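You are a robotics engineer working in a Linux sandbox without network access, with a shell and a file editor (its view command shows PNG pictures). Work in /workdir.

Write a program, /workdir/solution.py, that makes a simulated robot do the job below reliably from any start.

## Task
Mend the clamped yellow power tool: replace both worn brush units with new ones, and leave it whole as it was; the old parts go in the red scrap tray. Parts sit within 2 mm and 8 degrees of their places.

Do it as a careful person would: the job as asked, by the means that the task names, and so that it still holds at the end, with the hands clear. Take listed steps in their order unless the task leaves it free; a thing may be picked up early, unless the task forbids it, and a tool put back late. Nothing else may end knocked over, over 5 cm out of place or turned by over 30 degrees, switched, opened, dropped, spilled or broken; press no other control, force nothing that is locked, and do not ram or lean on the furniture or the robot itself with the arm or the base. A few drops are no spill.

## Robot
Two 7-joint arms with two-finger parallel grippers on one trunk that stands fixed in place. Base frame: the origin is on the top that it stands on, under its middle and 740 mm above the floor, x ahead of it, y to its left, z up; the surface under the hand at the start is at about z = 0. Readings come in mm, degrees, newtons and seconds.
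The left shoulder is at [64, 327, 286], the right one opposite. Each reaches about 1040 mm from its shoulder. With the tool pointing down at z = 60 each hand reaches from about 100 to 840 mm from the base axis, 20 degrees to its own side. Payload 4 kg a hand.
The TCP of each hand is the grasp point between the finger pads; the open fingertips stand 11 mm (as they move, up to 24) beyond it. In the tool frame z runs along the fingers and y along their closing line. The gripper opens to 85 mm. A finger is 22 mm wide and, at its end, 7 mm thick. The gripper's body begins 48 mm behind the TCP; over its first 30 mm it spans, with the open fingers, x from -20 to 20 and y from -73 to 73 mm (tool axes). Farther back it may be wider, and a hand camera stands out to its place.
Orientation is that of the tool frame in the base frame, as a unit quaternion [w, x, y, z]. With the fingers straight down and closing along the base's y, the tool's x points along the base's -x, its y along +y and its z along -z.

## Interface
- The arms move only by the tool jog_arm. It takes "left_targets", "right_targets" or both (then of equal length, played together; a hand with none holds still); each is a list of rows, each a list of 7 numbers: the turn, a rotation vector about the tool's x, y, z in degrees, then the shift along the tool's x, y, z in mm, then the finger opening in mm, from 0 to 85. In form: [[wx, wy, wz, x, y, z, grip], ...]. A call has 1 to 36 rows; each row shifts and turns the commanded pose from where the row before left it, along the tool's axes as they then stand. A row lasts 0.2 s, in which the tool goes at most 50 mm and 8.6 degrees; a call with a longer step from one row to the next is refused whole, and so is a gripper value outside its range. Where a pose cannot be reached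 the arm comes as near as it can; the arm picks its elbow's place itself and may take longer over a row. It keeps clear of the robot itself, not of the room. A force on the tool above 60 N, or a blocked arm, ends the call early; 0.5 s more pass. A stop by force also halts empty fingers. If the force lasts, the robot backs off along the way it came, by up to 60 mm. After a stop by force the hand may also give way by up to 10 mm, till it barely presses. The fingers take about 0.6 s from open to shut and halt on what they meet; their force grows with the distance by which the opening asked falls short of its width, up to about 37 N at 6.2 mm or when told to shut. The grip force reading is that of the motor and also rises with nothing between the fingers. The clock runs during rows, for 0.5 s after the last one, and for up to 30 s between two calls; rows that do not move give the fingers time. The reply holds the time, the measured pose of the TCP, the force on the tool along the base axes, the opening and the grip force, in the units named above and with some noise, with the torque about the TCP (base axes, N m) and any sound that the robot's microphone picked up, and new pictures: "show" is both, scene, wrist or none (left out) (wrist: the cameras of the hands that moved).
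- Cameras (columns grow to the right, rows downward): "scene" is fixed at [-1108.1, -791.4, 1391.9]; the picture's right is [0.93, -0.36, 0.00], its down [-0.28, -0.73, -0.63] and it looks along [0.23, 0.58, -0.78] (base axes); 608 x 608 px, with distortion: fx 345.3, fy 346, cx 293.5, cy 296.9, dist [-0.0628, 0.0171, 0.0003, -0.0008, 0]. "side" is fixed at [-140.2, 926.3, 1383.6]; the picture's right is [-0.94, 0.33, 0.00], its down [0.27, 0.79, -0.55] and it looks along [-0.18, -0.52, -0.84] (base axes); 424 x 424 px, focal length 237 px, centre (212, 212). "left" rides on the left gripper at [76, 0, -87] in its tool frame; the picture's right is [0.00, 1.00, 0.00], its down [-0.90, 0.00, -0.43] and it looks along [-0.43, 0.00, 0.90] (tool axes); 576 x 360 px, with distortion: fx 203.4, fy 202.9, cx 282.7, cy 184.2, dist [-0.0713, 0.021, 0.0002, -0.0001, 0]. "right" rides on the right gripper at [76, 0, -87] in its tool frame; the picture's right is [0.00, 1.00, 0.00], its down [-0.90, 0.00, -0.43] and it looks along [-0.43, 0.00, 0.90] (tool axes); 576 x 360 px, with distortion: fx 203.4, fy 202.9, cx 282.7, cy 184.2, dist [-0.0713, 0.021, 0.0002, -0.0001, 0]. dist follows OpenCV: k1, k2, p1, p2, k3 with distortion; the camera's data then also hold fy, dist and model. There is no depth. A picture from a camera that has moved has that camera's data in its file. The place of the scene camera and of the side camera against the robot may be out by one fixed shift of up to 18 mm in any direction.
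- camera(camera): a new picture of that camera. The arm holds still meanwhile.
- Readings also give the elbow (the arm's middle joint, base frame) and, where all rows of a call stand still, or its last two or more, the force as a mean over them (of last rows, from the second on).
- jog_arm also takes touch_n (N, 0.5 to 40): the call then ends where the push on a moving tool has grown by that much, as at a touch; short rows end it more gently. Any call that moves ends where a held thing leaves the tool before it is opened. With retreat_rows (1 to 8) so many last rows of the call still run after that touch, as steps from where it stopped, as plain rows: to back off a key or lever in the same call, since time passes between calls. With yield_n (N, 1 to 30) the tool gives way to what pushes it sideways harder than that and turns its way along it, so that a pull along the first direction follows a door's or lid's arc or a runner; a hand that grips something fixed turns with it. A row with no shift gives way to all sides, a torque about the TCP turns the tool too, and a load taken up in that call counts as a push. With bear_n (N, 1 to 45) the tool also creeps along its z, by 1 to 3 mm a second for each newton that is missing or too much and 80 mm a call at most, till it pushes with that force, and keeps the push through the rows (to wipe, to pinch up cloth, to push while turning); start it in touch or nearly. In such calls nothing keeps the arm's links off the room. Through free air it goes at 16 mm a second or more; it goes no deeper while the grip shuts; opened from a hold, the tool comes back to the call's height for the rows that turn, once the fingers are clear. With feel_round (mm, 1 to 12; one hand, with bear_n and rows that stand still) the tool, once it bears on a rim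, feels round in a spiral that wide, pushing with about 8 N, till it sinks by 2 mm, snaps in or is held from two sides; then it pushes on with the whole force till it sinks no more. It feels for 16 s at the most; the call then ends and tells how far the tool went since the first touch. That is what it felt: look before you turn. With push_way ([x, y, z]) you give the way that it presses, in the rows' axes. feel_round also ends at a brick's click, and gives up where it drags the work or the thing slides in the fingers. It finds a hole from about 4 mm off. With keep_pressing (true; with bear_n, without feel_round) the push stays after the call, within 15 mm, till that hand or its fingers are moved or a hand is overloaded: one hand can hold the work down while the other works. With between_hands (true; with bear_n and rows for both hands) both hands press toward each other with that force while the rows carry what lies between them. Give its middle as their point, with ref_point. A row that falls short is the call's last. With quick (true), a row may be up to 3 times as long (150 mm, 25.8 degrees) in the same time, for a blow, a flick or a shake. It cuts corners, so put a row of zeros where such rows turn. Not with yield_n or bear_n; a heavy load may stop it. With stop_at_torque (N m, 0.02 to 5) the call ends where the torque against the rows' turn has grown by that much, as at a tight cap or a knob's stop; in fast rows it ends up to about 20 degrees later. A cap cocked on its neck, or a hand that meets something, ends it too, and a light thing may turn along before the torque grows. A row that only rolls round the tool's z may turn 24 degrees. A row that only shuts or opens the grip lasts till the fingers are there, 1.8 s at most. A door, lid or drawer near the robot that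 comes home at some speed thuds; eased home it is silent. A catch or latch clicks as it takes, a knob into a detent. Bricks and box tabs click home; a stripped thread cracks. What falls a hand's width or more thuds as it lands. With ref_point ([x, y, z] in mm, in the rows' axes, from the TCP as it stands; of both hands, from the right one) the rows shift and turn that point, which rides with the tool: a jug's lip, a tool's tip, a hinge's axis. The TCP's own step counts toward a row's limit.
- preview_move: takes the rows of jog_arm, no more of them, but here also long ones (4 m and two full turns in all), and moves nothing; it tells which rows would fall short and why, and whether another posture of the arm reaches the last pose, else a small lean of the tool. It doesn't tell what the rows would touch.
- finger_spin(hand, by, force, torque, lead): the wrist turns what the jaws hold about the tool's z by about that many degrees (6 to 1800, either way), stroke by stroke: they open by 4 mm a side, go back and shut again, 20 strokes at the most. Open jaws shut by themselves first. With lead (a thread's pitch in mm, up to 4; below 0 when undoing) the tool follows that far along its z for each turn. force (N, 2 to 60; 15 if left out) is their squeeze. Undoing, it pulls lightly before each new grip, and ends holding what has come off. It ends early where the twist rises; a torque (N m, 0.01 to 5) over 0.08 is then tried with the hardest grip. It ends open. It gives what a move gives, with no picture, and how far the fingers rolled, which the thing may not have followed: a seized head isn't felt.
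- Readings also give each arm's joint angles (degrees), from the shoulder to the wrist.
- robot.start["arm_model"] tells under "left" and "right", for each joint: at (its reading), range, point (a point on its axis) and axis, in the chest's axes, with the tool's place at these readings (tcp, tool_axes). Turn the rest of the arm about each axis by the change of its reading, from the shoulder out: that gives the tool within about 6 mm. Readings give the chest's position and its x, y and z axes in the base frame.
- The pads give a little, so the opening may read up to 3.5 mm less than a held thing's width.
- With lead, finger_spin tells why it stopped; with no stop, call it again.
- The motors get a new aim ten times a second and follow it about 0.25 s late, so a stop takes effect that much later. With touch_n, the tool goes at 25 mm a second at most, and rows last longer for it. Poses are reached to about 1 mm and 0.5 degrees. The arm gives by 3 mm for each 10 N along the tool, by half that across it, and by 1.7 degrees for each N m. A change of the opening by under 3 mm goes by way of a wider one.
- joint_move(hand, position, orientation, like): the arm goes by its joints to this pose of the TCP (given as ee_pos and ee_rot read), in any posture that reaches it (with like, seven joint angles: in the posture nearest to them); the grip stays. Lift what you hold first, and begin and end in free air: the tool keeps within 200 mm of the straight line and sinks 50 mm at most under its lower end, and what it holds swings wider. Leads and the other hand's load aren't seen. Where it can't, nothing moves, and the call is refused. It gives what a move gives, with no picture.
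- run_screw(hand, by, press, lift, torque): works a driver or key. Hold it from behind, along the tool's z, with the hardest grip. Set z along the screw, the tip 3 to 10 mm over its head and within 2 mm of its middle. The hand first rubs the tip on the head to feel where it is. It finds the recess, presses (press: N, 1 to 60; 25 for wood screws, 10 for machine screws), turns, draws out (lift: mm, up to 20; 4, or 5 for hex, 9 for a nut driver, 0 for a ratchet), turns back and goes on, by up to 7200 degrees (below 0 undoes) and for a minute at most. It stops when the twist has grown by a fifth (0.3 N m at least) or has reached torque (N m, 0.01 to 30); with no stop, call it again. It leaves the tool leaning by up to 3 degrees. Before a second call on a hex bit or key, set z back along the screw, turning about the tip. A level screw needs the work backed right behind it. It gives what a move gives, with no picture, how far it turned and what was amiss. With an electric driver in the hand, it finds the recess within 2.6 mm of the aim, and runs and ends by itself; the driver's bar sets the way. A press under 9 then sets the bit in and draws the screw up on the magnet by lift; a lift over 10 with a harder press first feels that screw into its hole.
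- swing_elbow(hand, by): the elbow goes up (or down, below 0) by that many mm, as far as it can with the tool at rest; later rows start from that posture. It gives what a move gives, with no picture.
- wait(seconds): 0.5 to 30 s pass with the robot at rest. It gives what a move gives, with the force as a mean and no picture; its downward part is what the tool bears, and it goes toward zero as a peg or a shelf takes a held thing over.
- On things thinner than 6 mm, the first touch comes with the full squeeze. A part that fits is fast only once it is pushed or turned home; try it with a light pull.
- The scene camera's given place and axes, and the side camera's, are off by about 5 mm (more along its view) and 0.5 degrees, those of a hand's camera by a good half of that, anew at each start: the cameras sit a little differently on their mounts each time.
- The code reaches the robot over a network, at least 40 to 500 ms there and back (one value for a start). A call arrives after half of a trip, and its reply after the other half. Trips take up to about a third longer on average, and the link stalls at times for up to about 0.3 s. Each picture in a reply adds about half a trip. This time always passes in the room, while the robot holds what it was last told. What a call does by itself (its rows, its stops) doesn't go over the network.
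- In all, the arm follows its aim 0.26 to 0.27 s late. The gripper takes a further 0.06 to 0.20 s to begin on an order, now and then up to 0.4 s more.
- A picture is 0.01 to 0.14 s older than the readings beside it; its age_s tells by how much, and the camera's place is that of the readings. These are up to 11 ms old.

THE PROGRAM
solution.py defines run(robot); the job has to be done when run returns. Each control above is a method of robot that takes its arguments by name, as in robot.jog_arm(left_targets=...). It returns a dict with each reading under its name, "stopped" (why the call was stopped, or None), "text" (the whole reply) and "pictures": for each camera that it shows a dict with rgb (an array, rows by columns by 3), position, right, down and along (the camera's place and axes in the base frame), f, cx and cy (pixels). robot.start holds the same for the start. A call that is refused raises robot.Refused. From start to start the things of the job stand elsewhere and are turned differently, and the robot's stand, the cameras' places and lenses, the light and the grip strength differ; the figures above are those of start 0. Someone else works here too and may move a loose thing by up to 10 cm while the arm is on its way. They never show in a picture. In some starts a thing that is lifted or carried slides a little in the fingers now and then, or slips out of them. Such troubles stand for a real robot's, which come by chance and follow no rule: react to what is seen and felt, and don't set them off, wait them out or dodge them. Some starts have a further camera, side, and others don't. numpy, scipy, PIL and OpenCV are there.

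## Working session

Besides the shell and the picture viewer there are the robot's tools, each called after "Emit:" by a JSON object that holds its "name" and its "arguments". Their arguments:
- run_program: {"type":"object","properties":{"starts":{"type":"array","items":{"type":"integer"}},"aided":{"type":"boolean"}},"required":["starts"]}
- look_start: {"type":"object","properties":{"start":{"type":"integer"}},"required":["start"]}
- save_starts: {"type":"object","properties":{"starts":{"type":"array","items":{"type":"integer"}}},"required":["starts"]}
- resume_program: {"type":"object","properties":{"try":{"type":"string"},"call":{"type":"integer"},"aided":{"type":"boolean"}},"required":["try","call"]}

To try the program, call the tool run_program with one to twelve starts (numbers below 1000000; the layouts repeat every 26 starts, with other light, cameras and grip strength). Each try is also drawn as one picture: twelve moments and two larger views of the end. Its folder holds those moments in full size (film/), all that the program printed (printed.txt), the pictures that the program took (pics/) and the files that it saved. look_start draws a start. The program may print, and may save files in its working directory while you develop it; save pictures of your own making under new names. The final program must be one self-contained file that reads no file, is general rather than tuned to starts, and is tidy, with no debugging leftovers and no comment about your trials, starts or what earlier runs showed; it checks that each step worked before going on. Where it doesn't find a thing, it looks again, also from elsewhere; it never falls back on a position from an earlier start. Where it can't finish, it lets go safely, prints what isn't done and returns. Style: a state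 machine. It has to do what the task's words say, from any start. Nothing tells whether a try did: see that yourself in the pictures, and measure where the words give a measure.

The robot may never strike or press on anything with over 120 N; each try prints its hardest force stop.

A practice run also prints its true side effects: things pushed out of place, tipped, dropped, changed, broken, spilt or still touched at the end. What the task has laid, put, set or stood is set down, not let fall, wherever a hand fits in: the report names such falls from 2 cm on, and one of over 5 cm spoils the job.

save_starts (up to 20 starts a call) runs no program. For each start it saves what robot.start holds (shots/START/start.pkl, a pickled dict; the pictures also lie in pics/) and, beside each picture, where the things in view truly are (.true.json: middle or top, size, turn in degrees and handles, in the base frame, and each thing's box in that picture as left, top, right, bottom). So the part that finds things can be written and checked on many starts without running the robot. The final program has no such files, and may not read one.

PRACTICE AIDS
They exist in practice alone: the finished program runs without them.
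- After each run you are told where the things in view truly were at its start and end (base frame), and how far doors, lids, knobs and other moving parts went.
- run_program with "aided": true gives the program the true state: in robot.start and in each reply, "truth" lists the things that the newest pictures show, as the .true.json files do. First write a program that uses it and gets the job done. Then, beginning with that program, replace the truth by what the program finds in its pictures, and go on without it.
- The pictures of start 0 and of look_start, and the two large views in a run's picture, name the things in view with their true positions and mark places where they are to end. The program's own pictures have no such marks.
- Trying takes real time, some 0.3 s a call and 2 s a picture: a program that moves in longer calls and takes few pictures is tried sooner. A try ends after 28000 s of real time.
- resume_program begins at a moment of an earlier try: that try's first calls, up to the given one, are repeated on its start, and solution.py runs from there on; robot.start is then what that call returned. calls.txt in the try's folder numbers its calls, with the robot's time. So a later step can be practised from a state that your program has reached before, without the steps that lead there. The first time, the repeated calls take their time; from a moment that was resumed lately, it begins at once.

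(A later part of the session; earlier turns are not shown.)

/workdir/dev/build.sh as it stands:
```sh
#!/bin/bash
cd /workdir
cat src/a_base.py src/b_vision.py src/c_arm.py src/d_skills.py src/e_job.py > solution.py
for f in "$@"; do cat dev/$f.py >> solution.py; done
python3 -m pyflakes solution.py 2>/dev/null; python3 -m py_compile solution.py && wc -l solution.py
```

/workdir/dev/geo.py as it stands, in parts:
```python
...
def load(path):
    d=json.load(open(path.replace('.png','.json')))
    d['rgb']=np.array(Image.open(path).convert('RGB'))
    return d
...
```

```bash
cd /workdir; cat src/e_job.py
```

```text
# ---------------------------------------------------------------- the job

# Poses of the tool, in the cover's frame, that show the grinder from many sides.
SIGHTS = [pose((5, -40, 90), turn(0, 0, 90) @ ON_TOP),
          pose((50, -40, 80), turn(0, 20, 0) @ turn(0, 0, 90) @ ON_TOP),
          pose((-35, 0, 90), ON_TOP),
          pose((-50, 0, 70), turn(0, -15, 0) @ ON_TOP),
          pose((0, 0, 41), ON_TOP)]
OVER_TAIL = pose((-35, 0, 68), ON_TOP)
PARKING = vec(310, -320, 0)     # things are set aside on bare bench near here, in front of the right shoulder
MOST_STEPS, MOST_TROUBLES = 90, 12


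class Job(Skills):
    """The state machine. Each state is a method; next_state picks the one that the job's status calls for."""

    def __init__(self, robot):
        super().__init__(robot)
        self.failures = (Trouble, robot.Refused)
        self.overview = None                # views of the bench from high above
        self.calibrated = False
        self.shut = None                    # the shut cover's pose as it looks from the hand that grips it
        self.cover = 'shut'                 # shut, astray, parked or on
        self.pockets = ['worn', 'worn']     # worn, empty, loose, jammed or new
        self.scrapped, self.lost = 0, 0     # worn units seen in the tray, and those not found again
        self.soot = 0                       # the area that the former fill
        self.checks = []                    # states that are due as soon as the hand is empty
        self.regrip = False                 # what is held has to be set down and taken anew
        self.laid = None                    # the kind and the pose of a thing laid down on its way to upright
        self.stuck = False                  # the arm has found no way on from where it is

    def run(self):
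        troubles = 0
        for _ in range(MOST_STEPS):
            state = self.next_state()
            if state is None or troubles > MOST_TROUBLES:
                break
            try:
                state()
            except self.failures as trouble:
                print(f'{state.__name__}: {trouble}')
                troubles += 4 if isinstance(trouble, NotFound) else 1
                self.stuck = isinstance(trouble, OutOfReach)
                if not self.stuck:
                    self.laid = None
                if isinstance(trouble, Slipped):
                    self.note_slip(trouble.kind)
        self.leave()
        self.report()

    def next_state(self):
        load, mended = self.arm.load, self.pockets == ['new', 'new']
        if self.stuck:
            return self.retreat
        if not self.calibrated:
            return self.find_grinder if self.home is None else self.survey
        if load is COVER:
            return self.close_cover if mended and not self.regrip else self.set_aside
        if load is NEW:
            return self.set_aside if self.regrip else self.seat_unit
        if load is WORN:
            return self.scrap_unit
        if self.laid:
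            return self.take_again
        if not mended and self.cover != 'parked':
            return self.open_cover if self.cover == 'shut' else self.fetch_cover
        if 'loose' in self.pockets:
            return self.press_unit
        if self.checks:
            return self.checks[0]
        if self.scrapped + self.lost + self.pockets.count('worn') < 2:
            return self.gather_unit
        if 'worn' in self.pockets or 'jammed' in self.pockets:
            return self.pull_unit
        if not mended:
            return self.fetch_unit
        return {'parked': self.fetch_cover, 'astray': self.fetch_cover, 'on': self.press_cover}.get(self.cover)

    def note_slip(self, kind):
        below = apply(self.arm.pose @ self.arm.held, kind.middle) * (1, 1, 0)
        self.places[kind].insert(0, below)
        if kind is COVER:
            self.cover = 'astray'
            on_grinder = below + (0, 0, TAIL_LEVEL)
            if GRINDER.distance(apply(inv(self.home), on_grinder)) < 10:
                self.places[COVER].insert(0, on_grinder)
        elif kind is NEW:
            self.checks = [self.check_pockets]

    # ------------------------------------------------------------ states

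    def retreat(self):
        """Goes back to where the hand last looked from, and each further time to an earlier such place."""
        while self.stuck and self.trail:
            T = self.trail.pop()
            if max(gap(T, self.arm.aim)) > 10 and self.fits(T):
                with contextlib.suppress(OutOfReach):
                    self.go([T])
                    self.stuck = False
        self.stuck = False

    def find_grinder(self):
        for views in filter(None, map(self.views_from, HIGH_LOOKOUTS)):
            for _, rough in scan(views[0], COVER, TAIL_LEVEL, 0.42)[:4]:
                for _, T in match(views[0], COVER, COVER.spot(rough), 15, 0.42, yaw_step=5, stances=UPRIGHT)[:1]:
                    T, explained = refine(views, COVER, T, (4, 4, 0, 0, 0, 5))
                    if explained > 0.85:
                        self.home, self.bench, self.overview = T, Bench(views, T), views
                        return
        raise NotFound('the grinder is not to be seen')

    def survey(self):
        """Looks at the grinder from many sides, which calibrates the camera and shows the spares and the tray."""
        near, back = self.views_from(self.home @ sight for sight in SIGHTS), self.views_from(BACK_LOOKOUT)
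        mount, support = calibrate(self.overview + near + back, self.arm.mount)
        home, explained = refine(near + back, COVER, self.home, (4, 4, 3, 0, 0, 3))
        if support < 100 or explained < 0.85:
            self.home = None
            raise Trouble('the views of the grinder do not agree')
        self.arm.mount, self.home, self.shut, self.calibrated = mount, home, home, True
        for kind in NEW, TRAY:
            self.places[kind] = self.suggested(self.overview[:1] + back, kind)
        self.untouched = self.overview + back

    def open_cover(self):
        arm, grip = self.arm, cover_grips(self.home)[0]
        self.go([self.home @ grip.tool], 30, opening=85)
        self.reach_for(COVER, self.home, grip, 30)
        self.seize(COVER, self.home, grip)
        self.shut = self.cover_in_hand()
        self.cover, self.checks = 'astray', [self.check_pockets]
        arm.move(raised(arm.aim, 14), pace=3)
        arm.move(raised(arm.aim, 20), pace=8)

    def cover_in_hand(self):
        arm = self.arm
        T, explained = refine([arm.look()], COVER, arm.pose @ arm.held, (3, 1, 3, 3, 3, 2))
        if explained < 0.7 or np.greater(gap(T, arm.pose @ arm.held), (12, 10)).any():
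            self.regrip = True
            raise Trouble('the cover sits badly in the fingers')
        arm.held = inv(arm.pose) @ T
        return T

    def set_aside(self):
        """Stands what is held on bare bench; if this grip doesn't allow that, it is laid ready for another."""
        arm, kind = self.arm, self.arm.load
        spots = Bench.SPOTS[::8, ::8].reshape(-1, 3)
        room = np.minimum(self.bench.room[::8, ::8].ravel(), AHEAD - spots[:, 0])
        for taken in self.places[COVER][:self.cover == 'parked'] + self.places[NEW] + self.misses:
            room = np.minimum(room, norm((spots - taken)[:, :2], axis=1) - 30)
        merit = np.minimum(room, 90) - 0.1 * norm(spots - PARKING, axis=1)
        in_view = (spot for spot in spots[np.argsort(-merit)] if self.fits(pose(spot + (35, 0, 95), DOWN)))
        goals = []
        for stance, spot in itertools.product(ANY_SIDE, itertools.islice(in_view, 4)):
            places = [kind.resting(self.home[:3, :3] @ turn(0, 0, yaw) @ stance, spot) for yaw in (0, 90, 180, 270)]
            tools = [tool for T in places if slant(tool := T @ inv(arm.held)) < 52 and self.fits(tool)
                     and (tilt(T) < 1 or self.better_grips(kind, T))]
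            goals += sorted(tools, key=lambda tool: gap(tool, arm.aim)[1])
        T = self.set_down(goals)
        self.places[kind].insert(0, kind.spot(T))
        if tilt(T) > 45:
            self.laid = kind, T
        elif kind is COVER:
            self.cover = 'parked'

    def take_again(self):
        self.pick_up(*self.laid, self.better_grips(*self.laid))
        self.laid = None

    def check_pockets(self):
        view = self.look_from([self.home @ OVER_TAIL])
        for index, pocket in enumerate(POCKETS):
            seen = content(view, self.home, pocket)
            if seen != 'new':
                self.pockets[index] = seen
            elif self.pockets[index] not in ('new', 'jammed'):
                self.pockets[index] = 'loose'
        self.checks.pop(0)

    def pull_unit(self):
        index = next(index for index, state in enumerate(self.pockets) if state in ('worn', 'jammed'))
        kind, pocket = WORN if self.pockets[index] == 'worn' else NEW, self.home @ POCKETS[index]
        grips = sorted(pocket_grips(), key=lambda grip: gap(pocket @ grip.tool, pose(R=DOWN))[1])
        grip = grips[self.go([pocket @ grip.tool for grip in grips], 20, opening=30)]
        self.checks = [self.check_pockets]
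        self.reach_for(kind, pocket, grip, 20)
        self.seize(kind, pocket, grip)
        self.pockets[index], self.regrip = 'empty', kind is NEW
        if kind is WORN:
            self.checks.insert(0, self.check_tray)
        self.arm.move(raised(self.arm.aim, 15), pace=3)

    def scrap_unit(self):
        arm = self.arm
        view, (tray, *_) = self.locate(TRAY)
        taken = soot(view, tray)
        spots = [TRAY.spot(tray) + (shift, 0, TRAY_FLOOR) for shift in (17, -17)]
        spot = min(spots, key=lambda spot: (self.missed(spot, 20), (norm(taken - spot, axis=1) < 20).sum() // 50))
        goals = []
        for T in leanings(pose(spot, DOWN), (0, 14, 26, 34)):
            middle, lowest = apply(T @ arm.held, WORN.middle), apply(T, arm.outline())[:, 2].min()
            goals.append(pose(spot - (*middle[:2], lowest)) @ T)
        self.set_down(list(filter(self.fits, goals)))

    def check_tray(self):
        view, (tray, *_) = self.locate(TRAY)
        area = len(soot(view, tray))
        if area > self.soot + 100:
            self.scrapped, self.soot = self.scrapped + 1, area
        self.checks.pop(0)

    def gather_unit(self):
        """Picks up a worn unit that is neither in its pocket nor in the tray."""
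        try:
            _, (T, *_) = self.locate(WORN)
        except NotFound:
            self.lost += 1
            raise
        self.misses.append(WORN.spot(T))
        self.pick_up(WORN, T, scrap_grips(T))
        self.checks = [self.check_tray]

    def fetch_unit(self):
        self.take(NEW, hover=20, in_the_open=self.regrip)
        self.regrip = gap(self.arm.held, UNIT_GRIP)[1] > 1

    def seat_unit(self):
        arm, index = self.arm, self.pockets.index('empty')
        pocket = self.home @ POCKETS[index]
        self.go([pocket @ inv(arm.held)], 32)
        seen = inv(arm.pose) @ fit([arm.look()], NEW, arm.pose @ arm.held, (0, 0, 3, 6, 0, 0), margin=-1.5)[0]
        askew = gap(seen, arm.held)[1] > 2.5
        arm.held = seen if askew else pose(seen[:3, 3], arm.held[:3, :3])
        goal = pocket @ inv(arm.held)
        arm.move(raised(goal, 15), pace=5)
        if arm.touch(raised(goal, -3), 6, pace=2) > 7:
            arm.back_off(1.5)
            arm.feel_round()
        if arm.pose[2, 3] > goal[2, 3] + 4:
            self.regrip = True
            arm.back_off(15, pace=4)
            raise Trouble('the new unit did not go into its pocket')
        arm.touch(raised(arm.aim, -5), 10, pace=1)
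        arm.set_fingers(28)
        self.pockets[index] = 'loose'
        arm.back_off(15)

    def press_unit(self):
        """Presses a unit home, and tells by its height whether it is."""
        index = self.pockets.index('loose')
        goals = [raised(self.home @ POCKETS[index] @ grip.tool, FINGERTIP - UNIT_GRIP[2, 3]) for grip in pocket_grips()]
        proud = self.press(sorted(goals, key=lambda T: gap(T, self.arm.aim)[1]), 12)
        self.pockets[index] = 'jammed' if proud > 1.8 else 'new' if proud > -2.5 else 'empty'
        self.checks = [self.check_pockets]
        if self.pockets[index] != 'new':
            raise Trouble(f'the new unit is {proud:+.1f} mm off its seat')

    def fetch_cover(self):
        self.cover = 'astray'
        self.take(COVER, hover=45, in_the_open=self.regrip)
        self.regrip = gap(self.arm.held, COVER_GRIP)[1] > 20

    def close_cover(self):
        """Lowers the cover along the housing's edge and pushes it till it snaps."""
        def tool(back, up):
            return self.shut @ pose((-back, 0, up)) @ inv(arm.held)

        arm = self.arm
        self.go([tool(5, 0)], 40)
        self.cover_in_hand()
        arm.move(tool(1, 26), pace=5)
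        if arm.touch(tool(0, 8), 5, pace=3) > 3 or arm.touch(tool(0, -8), 15, pace=1.5) > 11:
            self.regrip = True
            arm.move(tool(0, 35), pace=4)
            raise Trouble('the cover did not go down on its rim')
        arm.set_fingers(74)
        self.cover, self.places[COVER] = 'on', [COVER.spot(self.home)]
        arm.back_off(35)

    def press_cover(self):
        """Presses the cover home, and tells by its height and by sight whether it is."""
        proud = self.press([self.home @ pose((0, 0, FINGERTIP - COVER_CROWN), ON_TOP)], 15)
        seen, explained = refine([self.look_from([self.home @ OVER_TAIL])], COVER, self.home, (3, 3, 0, 0, 0, 3))
        if abs(proud) > 1.5 or explained < 0.8 or max(gap(seen, self.home)) > 1.5:
            self.cover = 'astray'
            raise Trouble('the cover is not flush')
        self.cover = 'shut'

    # ------------------------------------------------------------ the end

    def leave(self):
        """Sets down whatever is still held and takes the hand clear."""
        arm = self.arm
        if arm.load:
            with contextlib.suppress(*self.failures):
                self.set_aside()
        with contextlib.suppress(*self.failures):
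            if arm.load:
                arm.touch(raised(arm.aim, -arm.aim[2, 3]), 3)
                arm.let_go()
            self.go(HIGH_LOOKOUTS[0])
            arm.set_fingers(85)

    def report(self):
        undone = [what for what, left in (
            (f'{2 - self.scrapped} worn unit(s) not in the scrap tray', self.scrapped < 2),
            (f"{2 - self.pockets.count('new')} new unit(s) not seated", self.pockets != ['new', 'new']),
            ('the cover is not shut', self.cover != 'shut')) if left]
        print('Not done: ' + '; '.join(undone) if undone else
              'Done: both brush units are new, the worn ones are in the scrap tray and the cover is shut.')


def run(robot):
    Job(robot).run()
```

```bash
cd /workdir; dev/build.sh; awk 'length>120' solution.py | wc -l; grep -n -i -E "truth|open\(|pickle|trace|debug|start [0-9]|trial" solution.py; cp solution.py tmp/solution_033.py; rm -rf tmp/src_v033; cp -r src tmp/src_v033; md5sum solution.py
```

```text
1216 solution.py
0
7dd8434ef4a07aefdebdca395d7e2c62  solution.py
```

Emit:
{"name": "run_program", "arguments": {"starts": [1044,1045,1046,1047,1048,1049,1050,1051,1052,1053,1054,1055], "aided": false}}

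```text
start 1044: the program ran to its end; ended at 428 s after 253 calls; force stops 0; side effects: none; picture: runs/033_start1044/film.png
truly, at the start (base frame, mm): tail cover middle [151.0, 5.0, 68.0], turned -90.0 degrees; scrap tray top [31.0, -210.0, 4.0], turned -93.0 degrees; grinder leaflet middle [425.0, 165.0, 133.0], turned -102.0 degrees; loose mains plug middle [427.0, -160.0, 12.0], turned -90.0 degrees; black mains lead middle [377.0, -194.0, 8.0]; stator middle [208.0, 645.0, 33.0], turned -90.0 degrees
truly, at the end (base frame, mm): tail cover middle [151.0, 5.0, 68.0], turned -90.0 degrees; worn brush unit middle [52.0, -218.0, 17.0], turned -93.0 degrees; worn brush unit middle [21.0, -217.0, 17.0], turned 88.0 degrees; scrap tray top [31.0, -210.0, 4.0], turned -93.0 degrees; grinder leaflet middle [425.0, 165.0, 133.0], turned -102.0 degrees; spares tray middle [10.0, 127.0, 4.0], turned -75.0 degrees; black mains lead middle [377.0, -194.0, 8.0]; loose mains plug middle [427.0, -160.0, 12.0], turned -90.0 degrees; red scrap tray middle [31.0, -210.0, 11.0], turned -93.0 degrees; stator middle [208.0, 645.0, 33.0], turned -90.0 degrees
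seat_unit: the new unit did not go into its pocket
Done: both brush units are new, the worn ones are in the scrap tray and the cover is shut.

start 1045: the program ran to its end; ended at 422 s after 227 calls; force stops 0; side effects: none; picture: runs/033_start1045/film.png
truly, at the start (base frame, mm): tail cover middle [151.0, 5.0, 68.0], turned -90.0 degrees; scrap tray top [31.0, -210.0, 4.0], turned -93.0 degrees; grinder leaflet middle [398.0, 238.0, 133.0], turned -96.0 degrees; stator middle [208.0, 645.0, 33.0], turned -90.0 degrees; loose mains plug middle [427.0, -160.0, 12.0], turned -90.0 degrees; black mains lead middle [377.0, -194.0, 8.0]; fan cowl middle [96.0, 525.0, 21.0], turned -90.0 degrees
truly, at the end (base frame, mm): tail cover middle [151.0, 5.0, 68.0], turned -90.0 degrees; worn brush unit middle [50.0, -214.0, 17.0], turned -92.0 degrees; worn brush unit middle [19.0, -213.0, 17.0], turned 89.0 degrees; scrap tray top [31.0, -210.0, 4.0], turned -93.0 degrees; grinder leaflet middle [398.0, 238.0, 133.0], turned -96.0 degrees; stator middle [208.0, 645.0, 33.0], turned -90.0 degrees; black mains lead middle [377.0, -194.0, 8.0]; loose mains plug middle [427.0, -160.0, 12.0], turned -90.0 degrees; fan cowl middle [96.0, 525.0, 21.0], turned -90.0 degrees; spares tray middle [8.0, 199.0, 4.0], turned -79.0 degrees; red scrap tray middle [31.0, -210.0, 11.0], turned -93.0 degrees
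Done: both brush units are new, the worn ones are in the scrap tray and the cover is shut.

start 1046: the program ran to its end; ended at 408 s after 221 calls; force stops 0; side effects: none; picture: runs/033_start1046/film.png
truly, at the start (base frame, mm): tail cover middle [151.0, 5.0, 68.0], turned -90.0 degrees; scrap tray top [31.0, -210.0, 4.0], turned -93.0 degrees; grinder leaflet middle [367.0, 96.0, 133.0], turned -90.0 degrees; black mains lead middle [377.0, -194.0, 8.0]
truly, at the end (base frame, mm): tail cover middle [151.0, 5.0, 68.0], turned -90.0 degrees; worn brush unit middle [49.0, -218.0, 17.0], turned -94.0 degrees; worn brush unit middle [20.0, -216.0, 17.0], turned 93.0 degrees; scrap tray top [31.0, -210.0, 4.0], turned -93.0 degrees; grinder leaflet middle [367.0, 96.0, 133.0], turned -90.0 degrees; spares tray middle [21.0, 137.0, 4.0], turned -66.0 degrees; black mains lead middle [377.0, -194.0, 8.0]; loose mains plug middle [427.0, -160.0, 12.0], turned -90.0 degrees; red scrap tray middle [31.0, -210.0, 11.0], turned -93.0 degrees
Done: both brush units are new, the worn ones are in the scrap tray and the cover is shut.

start 1047: the program ran to its end; ended at 451 s after 221 calls; force stops 0; side effects: none; picture: runs/033_start1047/film.png
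truly, at the start (base frame, mm): tail cover middle [151.0, 5.0, 68.0], turned -90.0 degrees; scrap tray top [31.0, -210.0, 4.0], turned -93.0 degrees; grinder leaflet middle [401.0, 116.0, 133.0], turned -71.0 degrees; loose mains plug middle [427.0, -160.0, 12.0], turned -90.0 degrees; black mains lead middle [377.0, -194.0, 8.0]
truly, at the end (base frame, mm): tail cover middle [151.0, 5.0, 68.0], turned -90.0 degrees; worn brush unit middle [51.0, -214.0, 17.0], turned -92.0 degrees; worn brush unit middle [19.0, -216.0, 17.0], turned 83.0 degrees; scrap tray top [31.0, -210.0, 4.0], turned -93.0 degrees; grinder leaflet middle [401.0, 116.0, 133.0], turned -71.0 degrees; spares tray middle [6.0, 142.0, 4.0], turned -96.0 degrees; black mains lead middle [377.0, -194.0, 8.0]; loose mains plug middle [427.0, -160.0, 12.0], turned -90.0 degrees; red scrap tray middle [31.0, -210.0, 11.0], turned -93.0 degrees
Done: both brush units are new, the worn ones are in the scrap tray and the cover is shut.

start 1048: the program ran to its end; ended at 377 s after 226 calls; force stops 0; side effects: none; picture: runs/033_start1048/film.png
truly, at the start (base frame, mm): tail cover middle [151.0, 5.0, 68.0], turned -90.0 degrees; scrap tray top [31.0, -210.0, 4.0], turned -93.0 degrees; grinder leaflet middle [434.0, 112.0, 133.0], turned -81.0 degrees; loose mains plug middle [427.0, -160.0, 12.0], turned -90.0 degrees; stator middle [208.0, 645.0, 33.0], turned -90.0 degrees; black mains lead middle [377.0, -194.0, 8.0]; motor leaflet middle [435.0, 830.0, 133.0], turned -90.0 degrees; fan cowl middle [96.0, 525.0, 21.0], turned -90.0 degrees
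truly, at the end (base frame, mm): tail cover middle [151.0, 5.0, 68.0], turned -90.0 degrees; worn brush unit middle [53.0, -214.0, 17.0], turned -93.0 degrees; worn brush unit middle [21.0, -215.0, 17.0], turned 91.0 degrees; scrap tray top [31.0, -210.0, 4.0], turned -93.0 degrees; grinder leaflet middle [434.0, 112.0, 133.0], turned -81.0 degrees; stator middle [208.0, 645.0, 33.0], turned -90.0 degrees; black mains lead middle [377.0, -194.0, 8.0]; loose mains plug middle [427.0, -160.0, 12.0], turned -90.0 degrees; spares tray middle [12.0, 197.0, 4.0], turned -59.0 degrees; motor leaflet middle [435.0, 830.0, 133.0], turned -90.0 degrees; red scrap tray middle [31.0, -210.0, 11.0], turned -93.0 degrees; fan cowl middle [96.0, 525.0, 21.0], turned -90.0 degrees
Done: both brush units are new, the worn ones are in the scrap tray and the cover is shut.

start 1049: the program ran to its end; ended at 360 s after 220 calls; force stops 0; side effects: none; picture: runs/033_start1049/film.png
truly, at the start (base frame, mm): tail cover middle [151.0, 5.0, 68.0], turned -90.0 degrees; scrap tray top [31.0, -210.0, 4.0], turned -93.0 degrees; grinder leaflet middle [452.0, 107.0, 133.0], turned -97.0 degrees; loose mains plug middle [427.0, -160.0, 12.0], turned -90.0 degrees; black mains lead middle [377.0, -194.0, 8.0]; motor leaflet middle [435.0, 830.0, 133.0], turned -90.0 degrees; stator middle [208.0, 645.0, 33.0], turned -90.0 degrees
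truly, at the end (base frame, mm): tail cover middle [151.0, 5.0, 68.0], turned -90.0 degrees; worn brush unit middle [49.0, -217.0, 17.0], turned -93.0 degrees; worn brush unit middle [21.0, -217.0, 17.0], turned 85.0 degrees; scrap tray top [31.0, -210.0, 4.0], turned -93.0 degrees; grinder leaflet middle [452.0, 107.0, 133.0], turned -97.0 degrees; motor leaflet middle [435.0, 830.0, 133.0], turned -90.0 degrees; stator middle [208.0, 645.0, 33.0], turned -90.0 degrees; black mains lead middle [377.0, -194.0, 8.0]; loose mains plug middle [427.0, -160.0, 12.0], turned -90.0 degrees; spares tray middle [9.0, 158.0, 4.0], turned -105.0 degrees; red scrap tray middle [31.0, -210.0, 11.0], turned -93.0 degrees
Done: both brush units are new, the worn ones are in the scrap tray and the cover is shut.

start 1050: the program ran to its end; ended at 373 s after 222 calls; force stops 0; side effects: none; picture: runs/033_start1050/film.png
truly, at the start (base frame, mm): tail cover middle [151.0, 5.0, 68.0], turned -90.0 degrees; scrap tray top [31.0, -210.0, 4.0], turned -93.0 degrees; grinder leaflet middle [448.0, 230.0, 133.0], turned -96.0 degrees; loose mains plug middle [427.0, -160.0, 12.0], turned -90.0 degrees; motor leaflet middle [435.0, 830.0, 133.0], turned -90.0 degrees; stator middle [208.0, 645.0, 33.0], turned -90.0 degrees; black mains lead middle [377.0, -194.0, 8.0]
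truly, at the end (base frame, mm): tail cover middle [151.0, 5.0, 68.0], turned -90.0 degrees; worn brush unit middle [52.0, -212.0, 17.0], turned -93.0 degrees; worn brush unit middle [21.0, -215.0, 17.0], turned 91.0 degrees; scrap tray top [31.0, -210.0, 4.0], turned -93.0 degrees; motor leaflet middle [435.0, 830.0, 133.0], turned -90.0 degrees; grinder leaflet middle [448.0, 230.0, 133.0], turned -96.0 degrees; stator middle [208.0, 645.0, 33.0], turned -90.0 degrees; black mains lead middle [377.0, -194.0, 8.0]; loose mains plug middle [427.0, -160.0, 12.0], turned -90.0 degrees; spares tray middle [5.0, 198.0, 4.0], turned -109.0 degrees; red scrap tray middle [31.0, -210.0, 11.0], turned -93.0 degrees
Done: both brush units are new, the worn ones are in the scrap tray and the cover is shut.

start 1051: the program ran to its end; ended at 392 s after 225 calls; force stops 0; side effects: none; picture: runs/033_start1051/film.png
truly, at the start (base frame, mm): tail cover middle [151.0, 5.0, 68.0], turned -90.0 degrees; scrap tray top [31.0, -210.0, 4.0], turned -93.0 degrees; grinder leaflet middle [353.0, 226.0, 133.0], turned -84.0 degrees; loose mains plug middle [427.0, -160.0, 12.0], turned -90.0 degrees; black mains lead middle [377.0, -194.0, 8.0]
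truly, at the end (base frame, mm): tail cover middle [151.0, 5.0, 68.0], turned -90.0 degrees; worn brush unit middle [54.0, -220.0, 17.0], turned -92.0 degrees; worn brush unit middle [22.0, -219.0, 17.0], turned 89.0 degrees; scrap tray top [31.0, -210.0, 4.0], turned -93.0 degrees; grinder leaflet middle [353.0, 226.0, 133.0], turned -84.0 degrees; black mains lead middle [377.0, -194.0, 8.0]; spares tray middle [25.0, 173.0, 4.0], turned -80.0 degrees; loose mains plug middle [427.0, -160.0, 12.0], turned -90.0 degrees; red scrap tray middle [31.0, -210.0, 11.0], turned -93.0 degrees
Done: both brush units are new, the worn ones are in the scrap tray and the cover is shut.

start 1052: the program ran to its end; ended at 412 s after 221 calls; force stops 0; side effects: none; picture: runs/033_start1052/film.png
truly, at the start (base frame, mm): tail cover middle [151.0, 5.0, 68.0], turned -90.0 degrees; scrap tray top [31.0, -210.0, 4.0], turned -93.0 degrees; grinder leaflet middle [430.0, 238.0, 133.0], turned -107.0 degrees; loose mains plug middle [427.0, -160.0, 12.0], turned -90.0 degrees; black mains lead middle [377.0, -194.0, 8.0]
truly, at the end (base frame, mm): tail cover middle [151.0, 5.0, 68.0], turned -90.0 degrees; worn brush unit middle [52.0, -217.0, 17.0], turned -92.0 degrees; worn brush unit middle [18.0, -217.0, 17.0], turned 86.0 degrees; scrap tray top [31.0, -210.0, 4.0], turned -93.0 degrees; grinder leaflet middle [430.0, 238.0, 133.0], turned -107.0 degrees; black mains lead middle [377.0, -194.0, 8.0]; loose mains plug middle [427.0, -160.0, 12.0], turned -90.0 degrees; spares tray middle [16.0, 175.0, 4.0], turned -103.0 degrees; red scrap tray middle [31.0, -210.0, 11.0], turned -93.0 degrees
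Done: both brush units are new, the worn ones are in the scrap tray and the cover is shut.

start 1053: the program ran to its end; ended at 432 s after 223 calls; force stops 0; side effects: none; picture: runs/033_start1053/film.png
truly, at the start (base frame, mm): tail cover middle [151.0, 5.0, 68.0], turned -90.0 degrees; scrap tray top [31.0, -210.0, 4.0], turned -93.0 degrees; grinder leaflet middle [406.0, 200.0, 133.0], turned -102.0 degrees; loose mains plug middle [427.0, -160.0, 12.0], turned -90.0 degrees; black mains lead middle [377.0, -194.0, 8.0]; stator middle [208.0, 645.0, 33.0], turned -90.0 degrees
truly, at the end (base frame, mm): tail cover middle [151.0, 5.0, 68.0], turned -90.0 degrees; worn brush unit middle [53.0, -214.0, 17.0], turned -91.0 degrees; worn brush unit middle [23.0, -214.0, 17.0], turned 90.0 degrees; scrap tray top [31.0, -210.0, 4.0], turned -93.0 degrees; grinder leaflet middle [406.0, 200.0, 133.0], turned -102.0 degrees; spares tray middle [17.0, 137.0, 4.0], turned -94.0 degrees; black mains lead middle [377.0, -194.0, 8.0]; loose mains plug middle [427.0, -160.0, 12.0], turned -90.0 degrees; stator middle [208.0, 645.0, 33.0], turned -90.0 degrees; red scrap tray middle [31.0, -210.0, 11.0], turned -93.0 degrees
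Done: both brush units are new, the worn ones are in the scrap tray and the cover is shut.

start 1054: the program ran to its end; ended at 403 s after 221 calls; force stops 0; side effects: none; picture: runs/033_start1054/film.png
truly, at the start (base frame, mm): tail cover middle [151.0, 5.0, 68.0], turned -90.0 degrees; scrap tray top [31.0, -210.0, 4.0], turned -93.0 degrees; grinder leaflet middle [468.0, 214.0, 133.0], turned -95.0 degrees; loose mains plug middle [427.0, -160.0, 12.0], turned -90.0 degrees; black mains lead middle [377.0, -194.0, 8.0]; stator middle [208.0, 645.0, 33.0], turned -90.0 degrees
truly, at the end (base frame, mm): tail cover middle [151.0, 5.0, 68.0], turned -90.0 degrees; worn brush unit middle [54.0, -213.0, 17.0], turned -92.0 degrees; worn brush unit middle [15.0, -217.0, 17.0], turned 89.0 degrees; scrap tray top [31.0, -210.0, 4.0], turned -93.0 degrees; grinder leaflet middle [468.0, 214.0, 133.0], turned -95.0 degrees; black mains lead middle [377.0, -194.0, 8.0]; loose mains plug middle [427.0, -160.0, 12.0], turned -90.0 degrees; spares tray middle [12.0, 197.0, 4.0], turned -115.0 degrees; stator middle [208.0, 645.0, 33.0], turned -90.0 degrees; red scrap tray middle [31.0, -210.0, 11.0], turned -93.0 degrees
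Done: both brush units are new, the worn ones are in the scrap tray and the cover is shut.

start 1055: the program ran to its end; ended at 370 s after 224 calls; force stops 0; side effects: none; picture: runs/033_start1055/film.png
truly, at the start (base frame, mm): tail cover middle [151.0, 5.0, 68.0], turned -90.0 degrees; scrap tray top [31.0, -210.0, 4.0], turned -93.0 degrees; grinder leaflet middle [346.0, 200.0, 133.0], turned -77.0 degrees; loose mains plug middle [427.0, -160.0, 12.0], turned -90.0 degrees; black mains lead middle [377.0, -194.0, 8.0]
truly, at the end (base frame, mm): tail cover middle [151.0, 5.0, 68.0], turned -90.0 degrees; worn brush unit middle [50.0, -215.0, 17.0], turned -92.0 degrees; worn brush unit middle [16.0, -214.0, 17.0], turned 89.0 degrees; scrap tray top [31.0, -210.0, 4.0], turned -93.0 degrees; grinder leaflet middle [346.0, 200.0, 133.0], turned -77.0 degrees; spares tray middle [4.0, 127.0, 4.0], turned -77.0 degrees; black mains lead middle [377.0, -194.0, 8.0]; loose mains plug middle [427.0, -160.0, 12.0], turned -90.0 degrees; red scrap tray middle [31.0, -210.0, 11.0], turned -93.0 degrees
Done: both brush units are new, the worn ones are in the scrap tray and the cover is shut.
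```

View /workdir/runs/033_start1044/film.png

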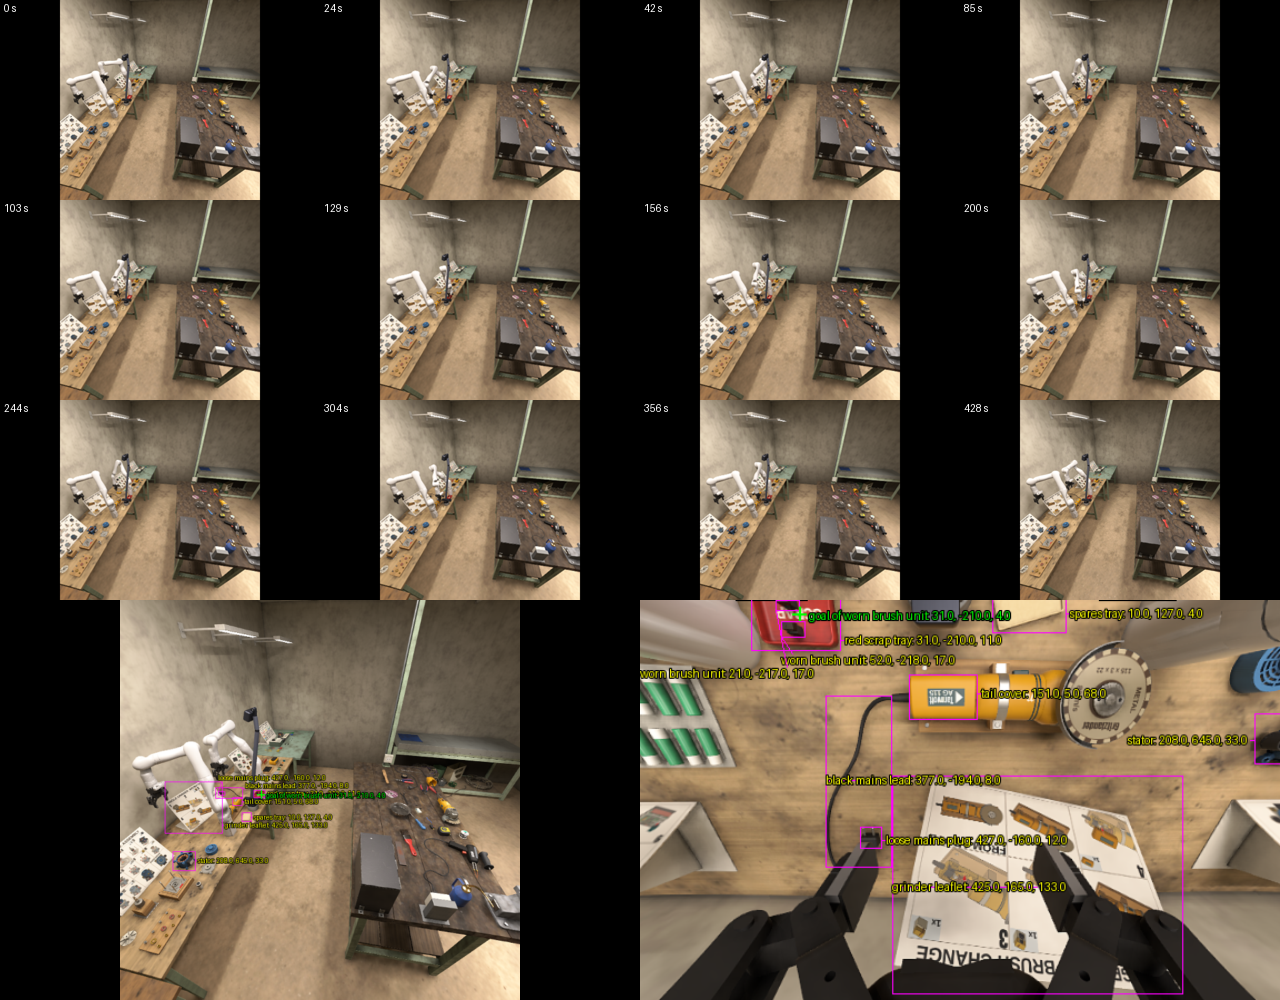

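```bash
cd /workdir; ls runs/033_start1044 runs/033_start1044/pics runs/033_start1044/film | head -100; head -20 runs/033_start1044/calls.txt | cut -c1-200; grep -n camera runs/033_start1045/calls.txt | cut -c1-120
```

```text
runs/033_start1044:
calls.txt
film
film.png
pics
printed.txt
solution.py

runs/033_start1044/film:
00_0s.png
01_24s.png
02_42s.png
03_85s.png
04_103s.png
05_129s.png
06_156s.png
07_200s.png
08_244s.png
09_304s.png
10_356s.png
11_428s.png

runs/033_start1044/pics:
000_left.json
000_left.png
000_right.json
000_right.png
000_scene.json
000_scene.png
000_side.json
000_side.png
005_right.json
005_right.png
008_right.json
008_right.png
014_right.json
014_right.png
018_right.json
018_right.png
023_right.json
023_right.png
028_right.json
028_right.png
033_right.json
033_right.png
038_right.json
038_right.png
041_right.json
041_right.png
050_right.json
050_right.png
067_right.json
067_right.png
084_right.json
084_right.png
095_right.json
095_right.png
100_right.json
100_right.png
115_right.json
115_right.png
127_right.json
127_right.png
131_right.json
131_right.png
137_right.json
137_right.png
143_right.json
143_right.png
146_right.json
146_right.png
155_right.json
155_right.png
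173_right.json
173_right.png
178_right.json
178_right.png
180_right.json
180_right.png
189_right.json
189_right.png
206_right.json
206_right.png
211_right.json
211_right.png
216_right.json
216_right.png
220_right.json
220_right.png
230_right.json
230_right.png
248_right.json
248_right.png
252_right.json
252_right.png
259_right.json
259_right.png
262_right.json
262_right.png
270_right.json
1 0.1 s preview_move
2 2.7 s jog_arm
3 6.1 s jog_arm
4 6.1 s camera
5 6.3 s preview_move
6 8.3 s jog_arm
7 8.3 s camera
8 9.5 s preview_move
9 11.5 s jog_arm
10 18.7 s jog_arm
11 18.8 s camera
12 18.9 s preview_move
13 20.9 s jog_arm
14 22.3 s jog_arm
15 22.4 s camera
16 22.5 s preview_move
17 23.9 s jog_arm
18 27.7 s jog_arm
19 27.8 s camera
20 27.9 s preview_move
4:4 6.2 s camera
7:7 9.2 s camera
11:11 20.9 s camera
15:15 25.4 s camera
19:19 31.7 s camera
23:23 36.6 s camera
27:27 41.7 s camera
31:31 48.6 s camera
34:34 51.5 s camera
41:41 84.3 s camera
54:54 111.4 s camera
67:67 137.2 s camera
77:77 152.2 s camera
81:81 159.0 s camera
94:94 183.5 s camera
104:104 199.2 s camera
108:108 205.8 s camera
113:113 215.2 s camera
118:118 225.1 s camera
121:121 231.2 s camera
129:129 245.7 s camera
145:145 274.1 s camera
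150:150 282.5 s camera
155:155 292.8 s camera
158:158 299.1 s camera
168:168 316.3 s camera
186:186 348.3 s camera
190:190 356.5 s camera
196:196 367.7 s camera
199:199 372.7 s camera
207:207 385.7 s camera
223:223 412.3 s camera
```

```bash
cd /workdir; cat > dev/endcheck.py <<'EOF'
import sys, glob, json, numpy as np, cv2
def sheet(dirs, out):
    rows=[]
    for d in dirs:
        js=sorted(glob.glob(d+'/pics/*_right.json'))
        cams=[json.load(open(j)) for j in js]
        def P(c): 
            return np.array(c.get('position') or c.get('pos'))
        last=P(cams[-1])
        same=[j for j,c in zip(js,cams) if np.linalg.norm(P(c)-last)<5]
        tiles=[]
        for j in (same[0],same[-2],same[-1]):
            im=cv2.imread(j.replace('.json','.png'))
            t=cv2.resize(im[75:215,213:353],(210,210),interpolation=cv2.INTER_CUBIC)
            tiles.append(t)
        r=np.hstack(tiles); cv2.putText(r,d.split('start')[-1],(3,14),0,0.5,(255,255,255),2); cv2.putText(r,d.split('start')[-1],(3,14),0,0.5,(0,0,0),1)
        rows.append(r)
    if len(rows)%2: rows.append(rows[0]*0)
    cv2.imwrite(out,np.vstack([np.hstack(rows[i:i+2]) for i in range(0,len(rows),2)]))
sheet(sorted(glob.glob(sys.argv[1])),sys.argv[2])
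EOF
python3 dev/endcheck.py 'runs/033_start*' tmp/end033.png
```

```text
(no output)
```

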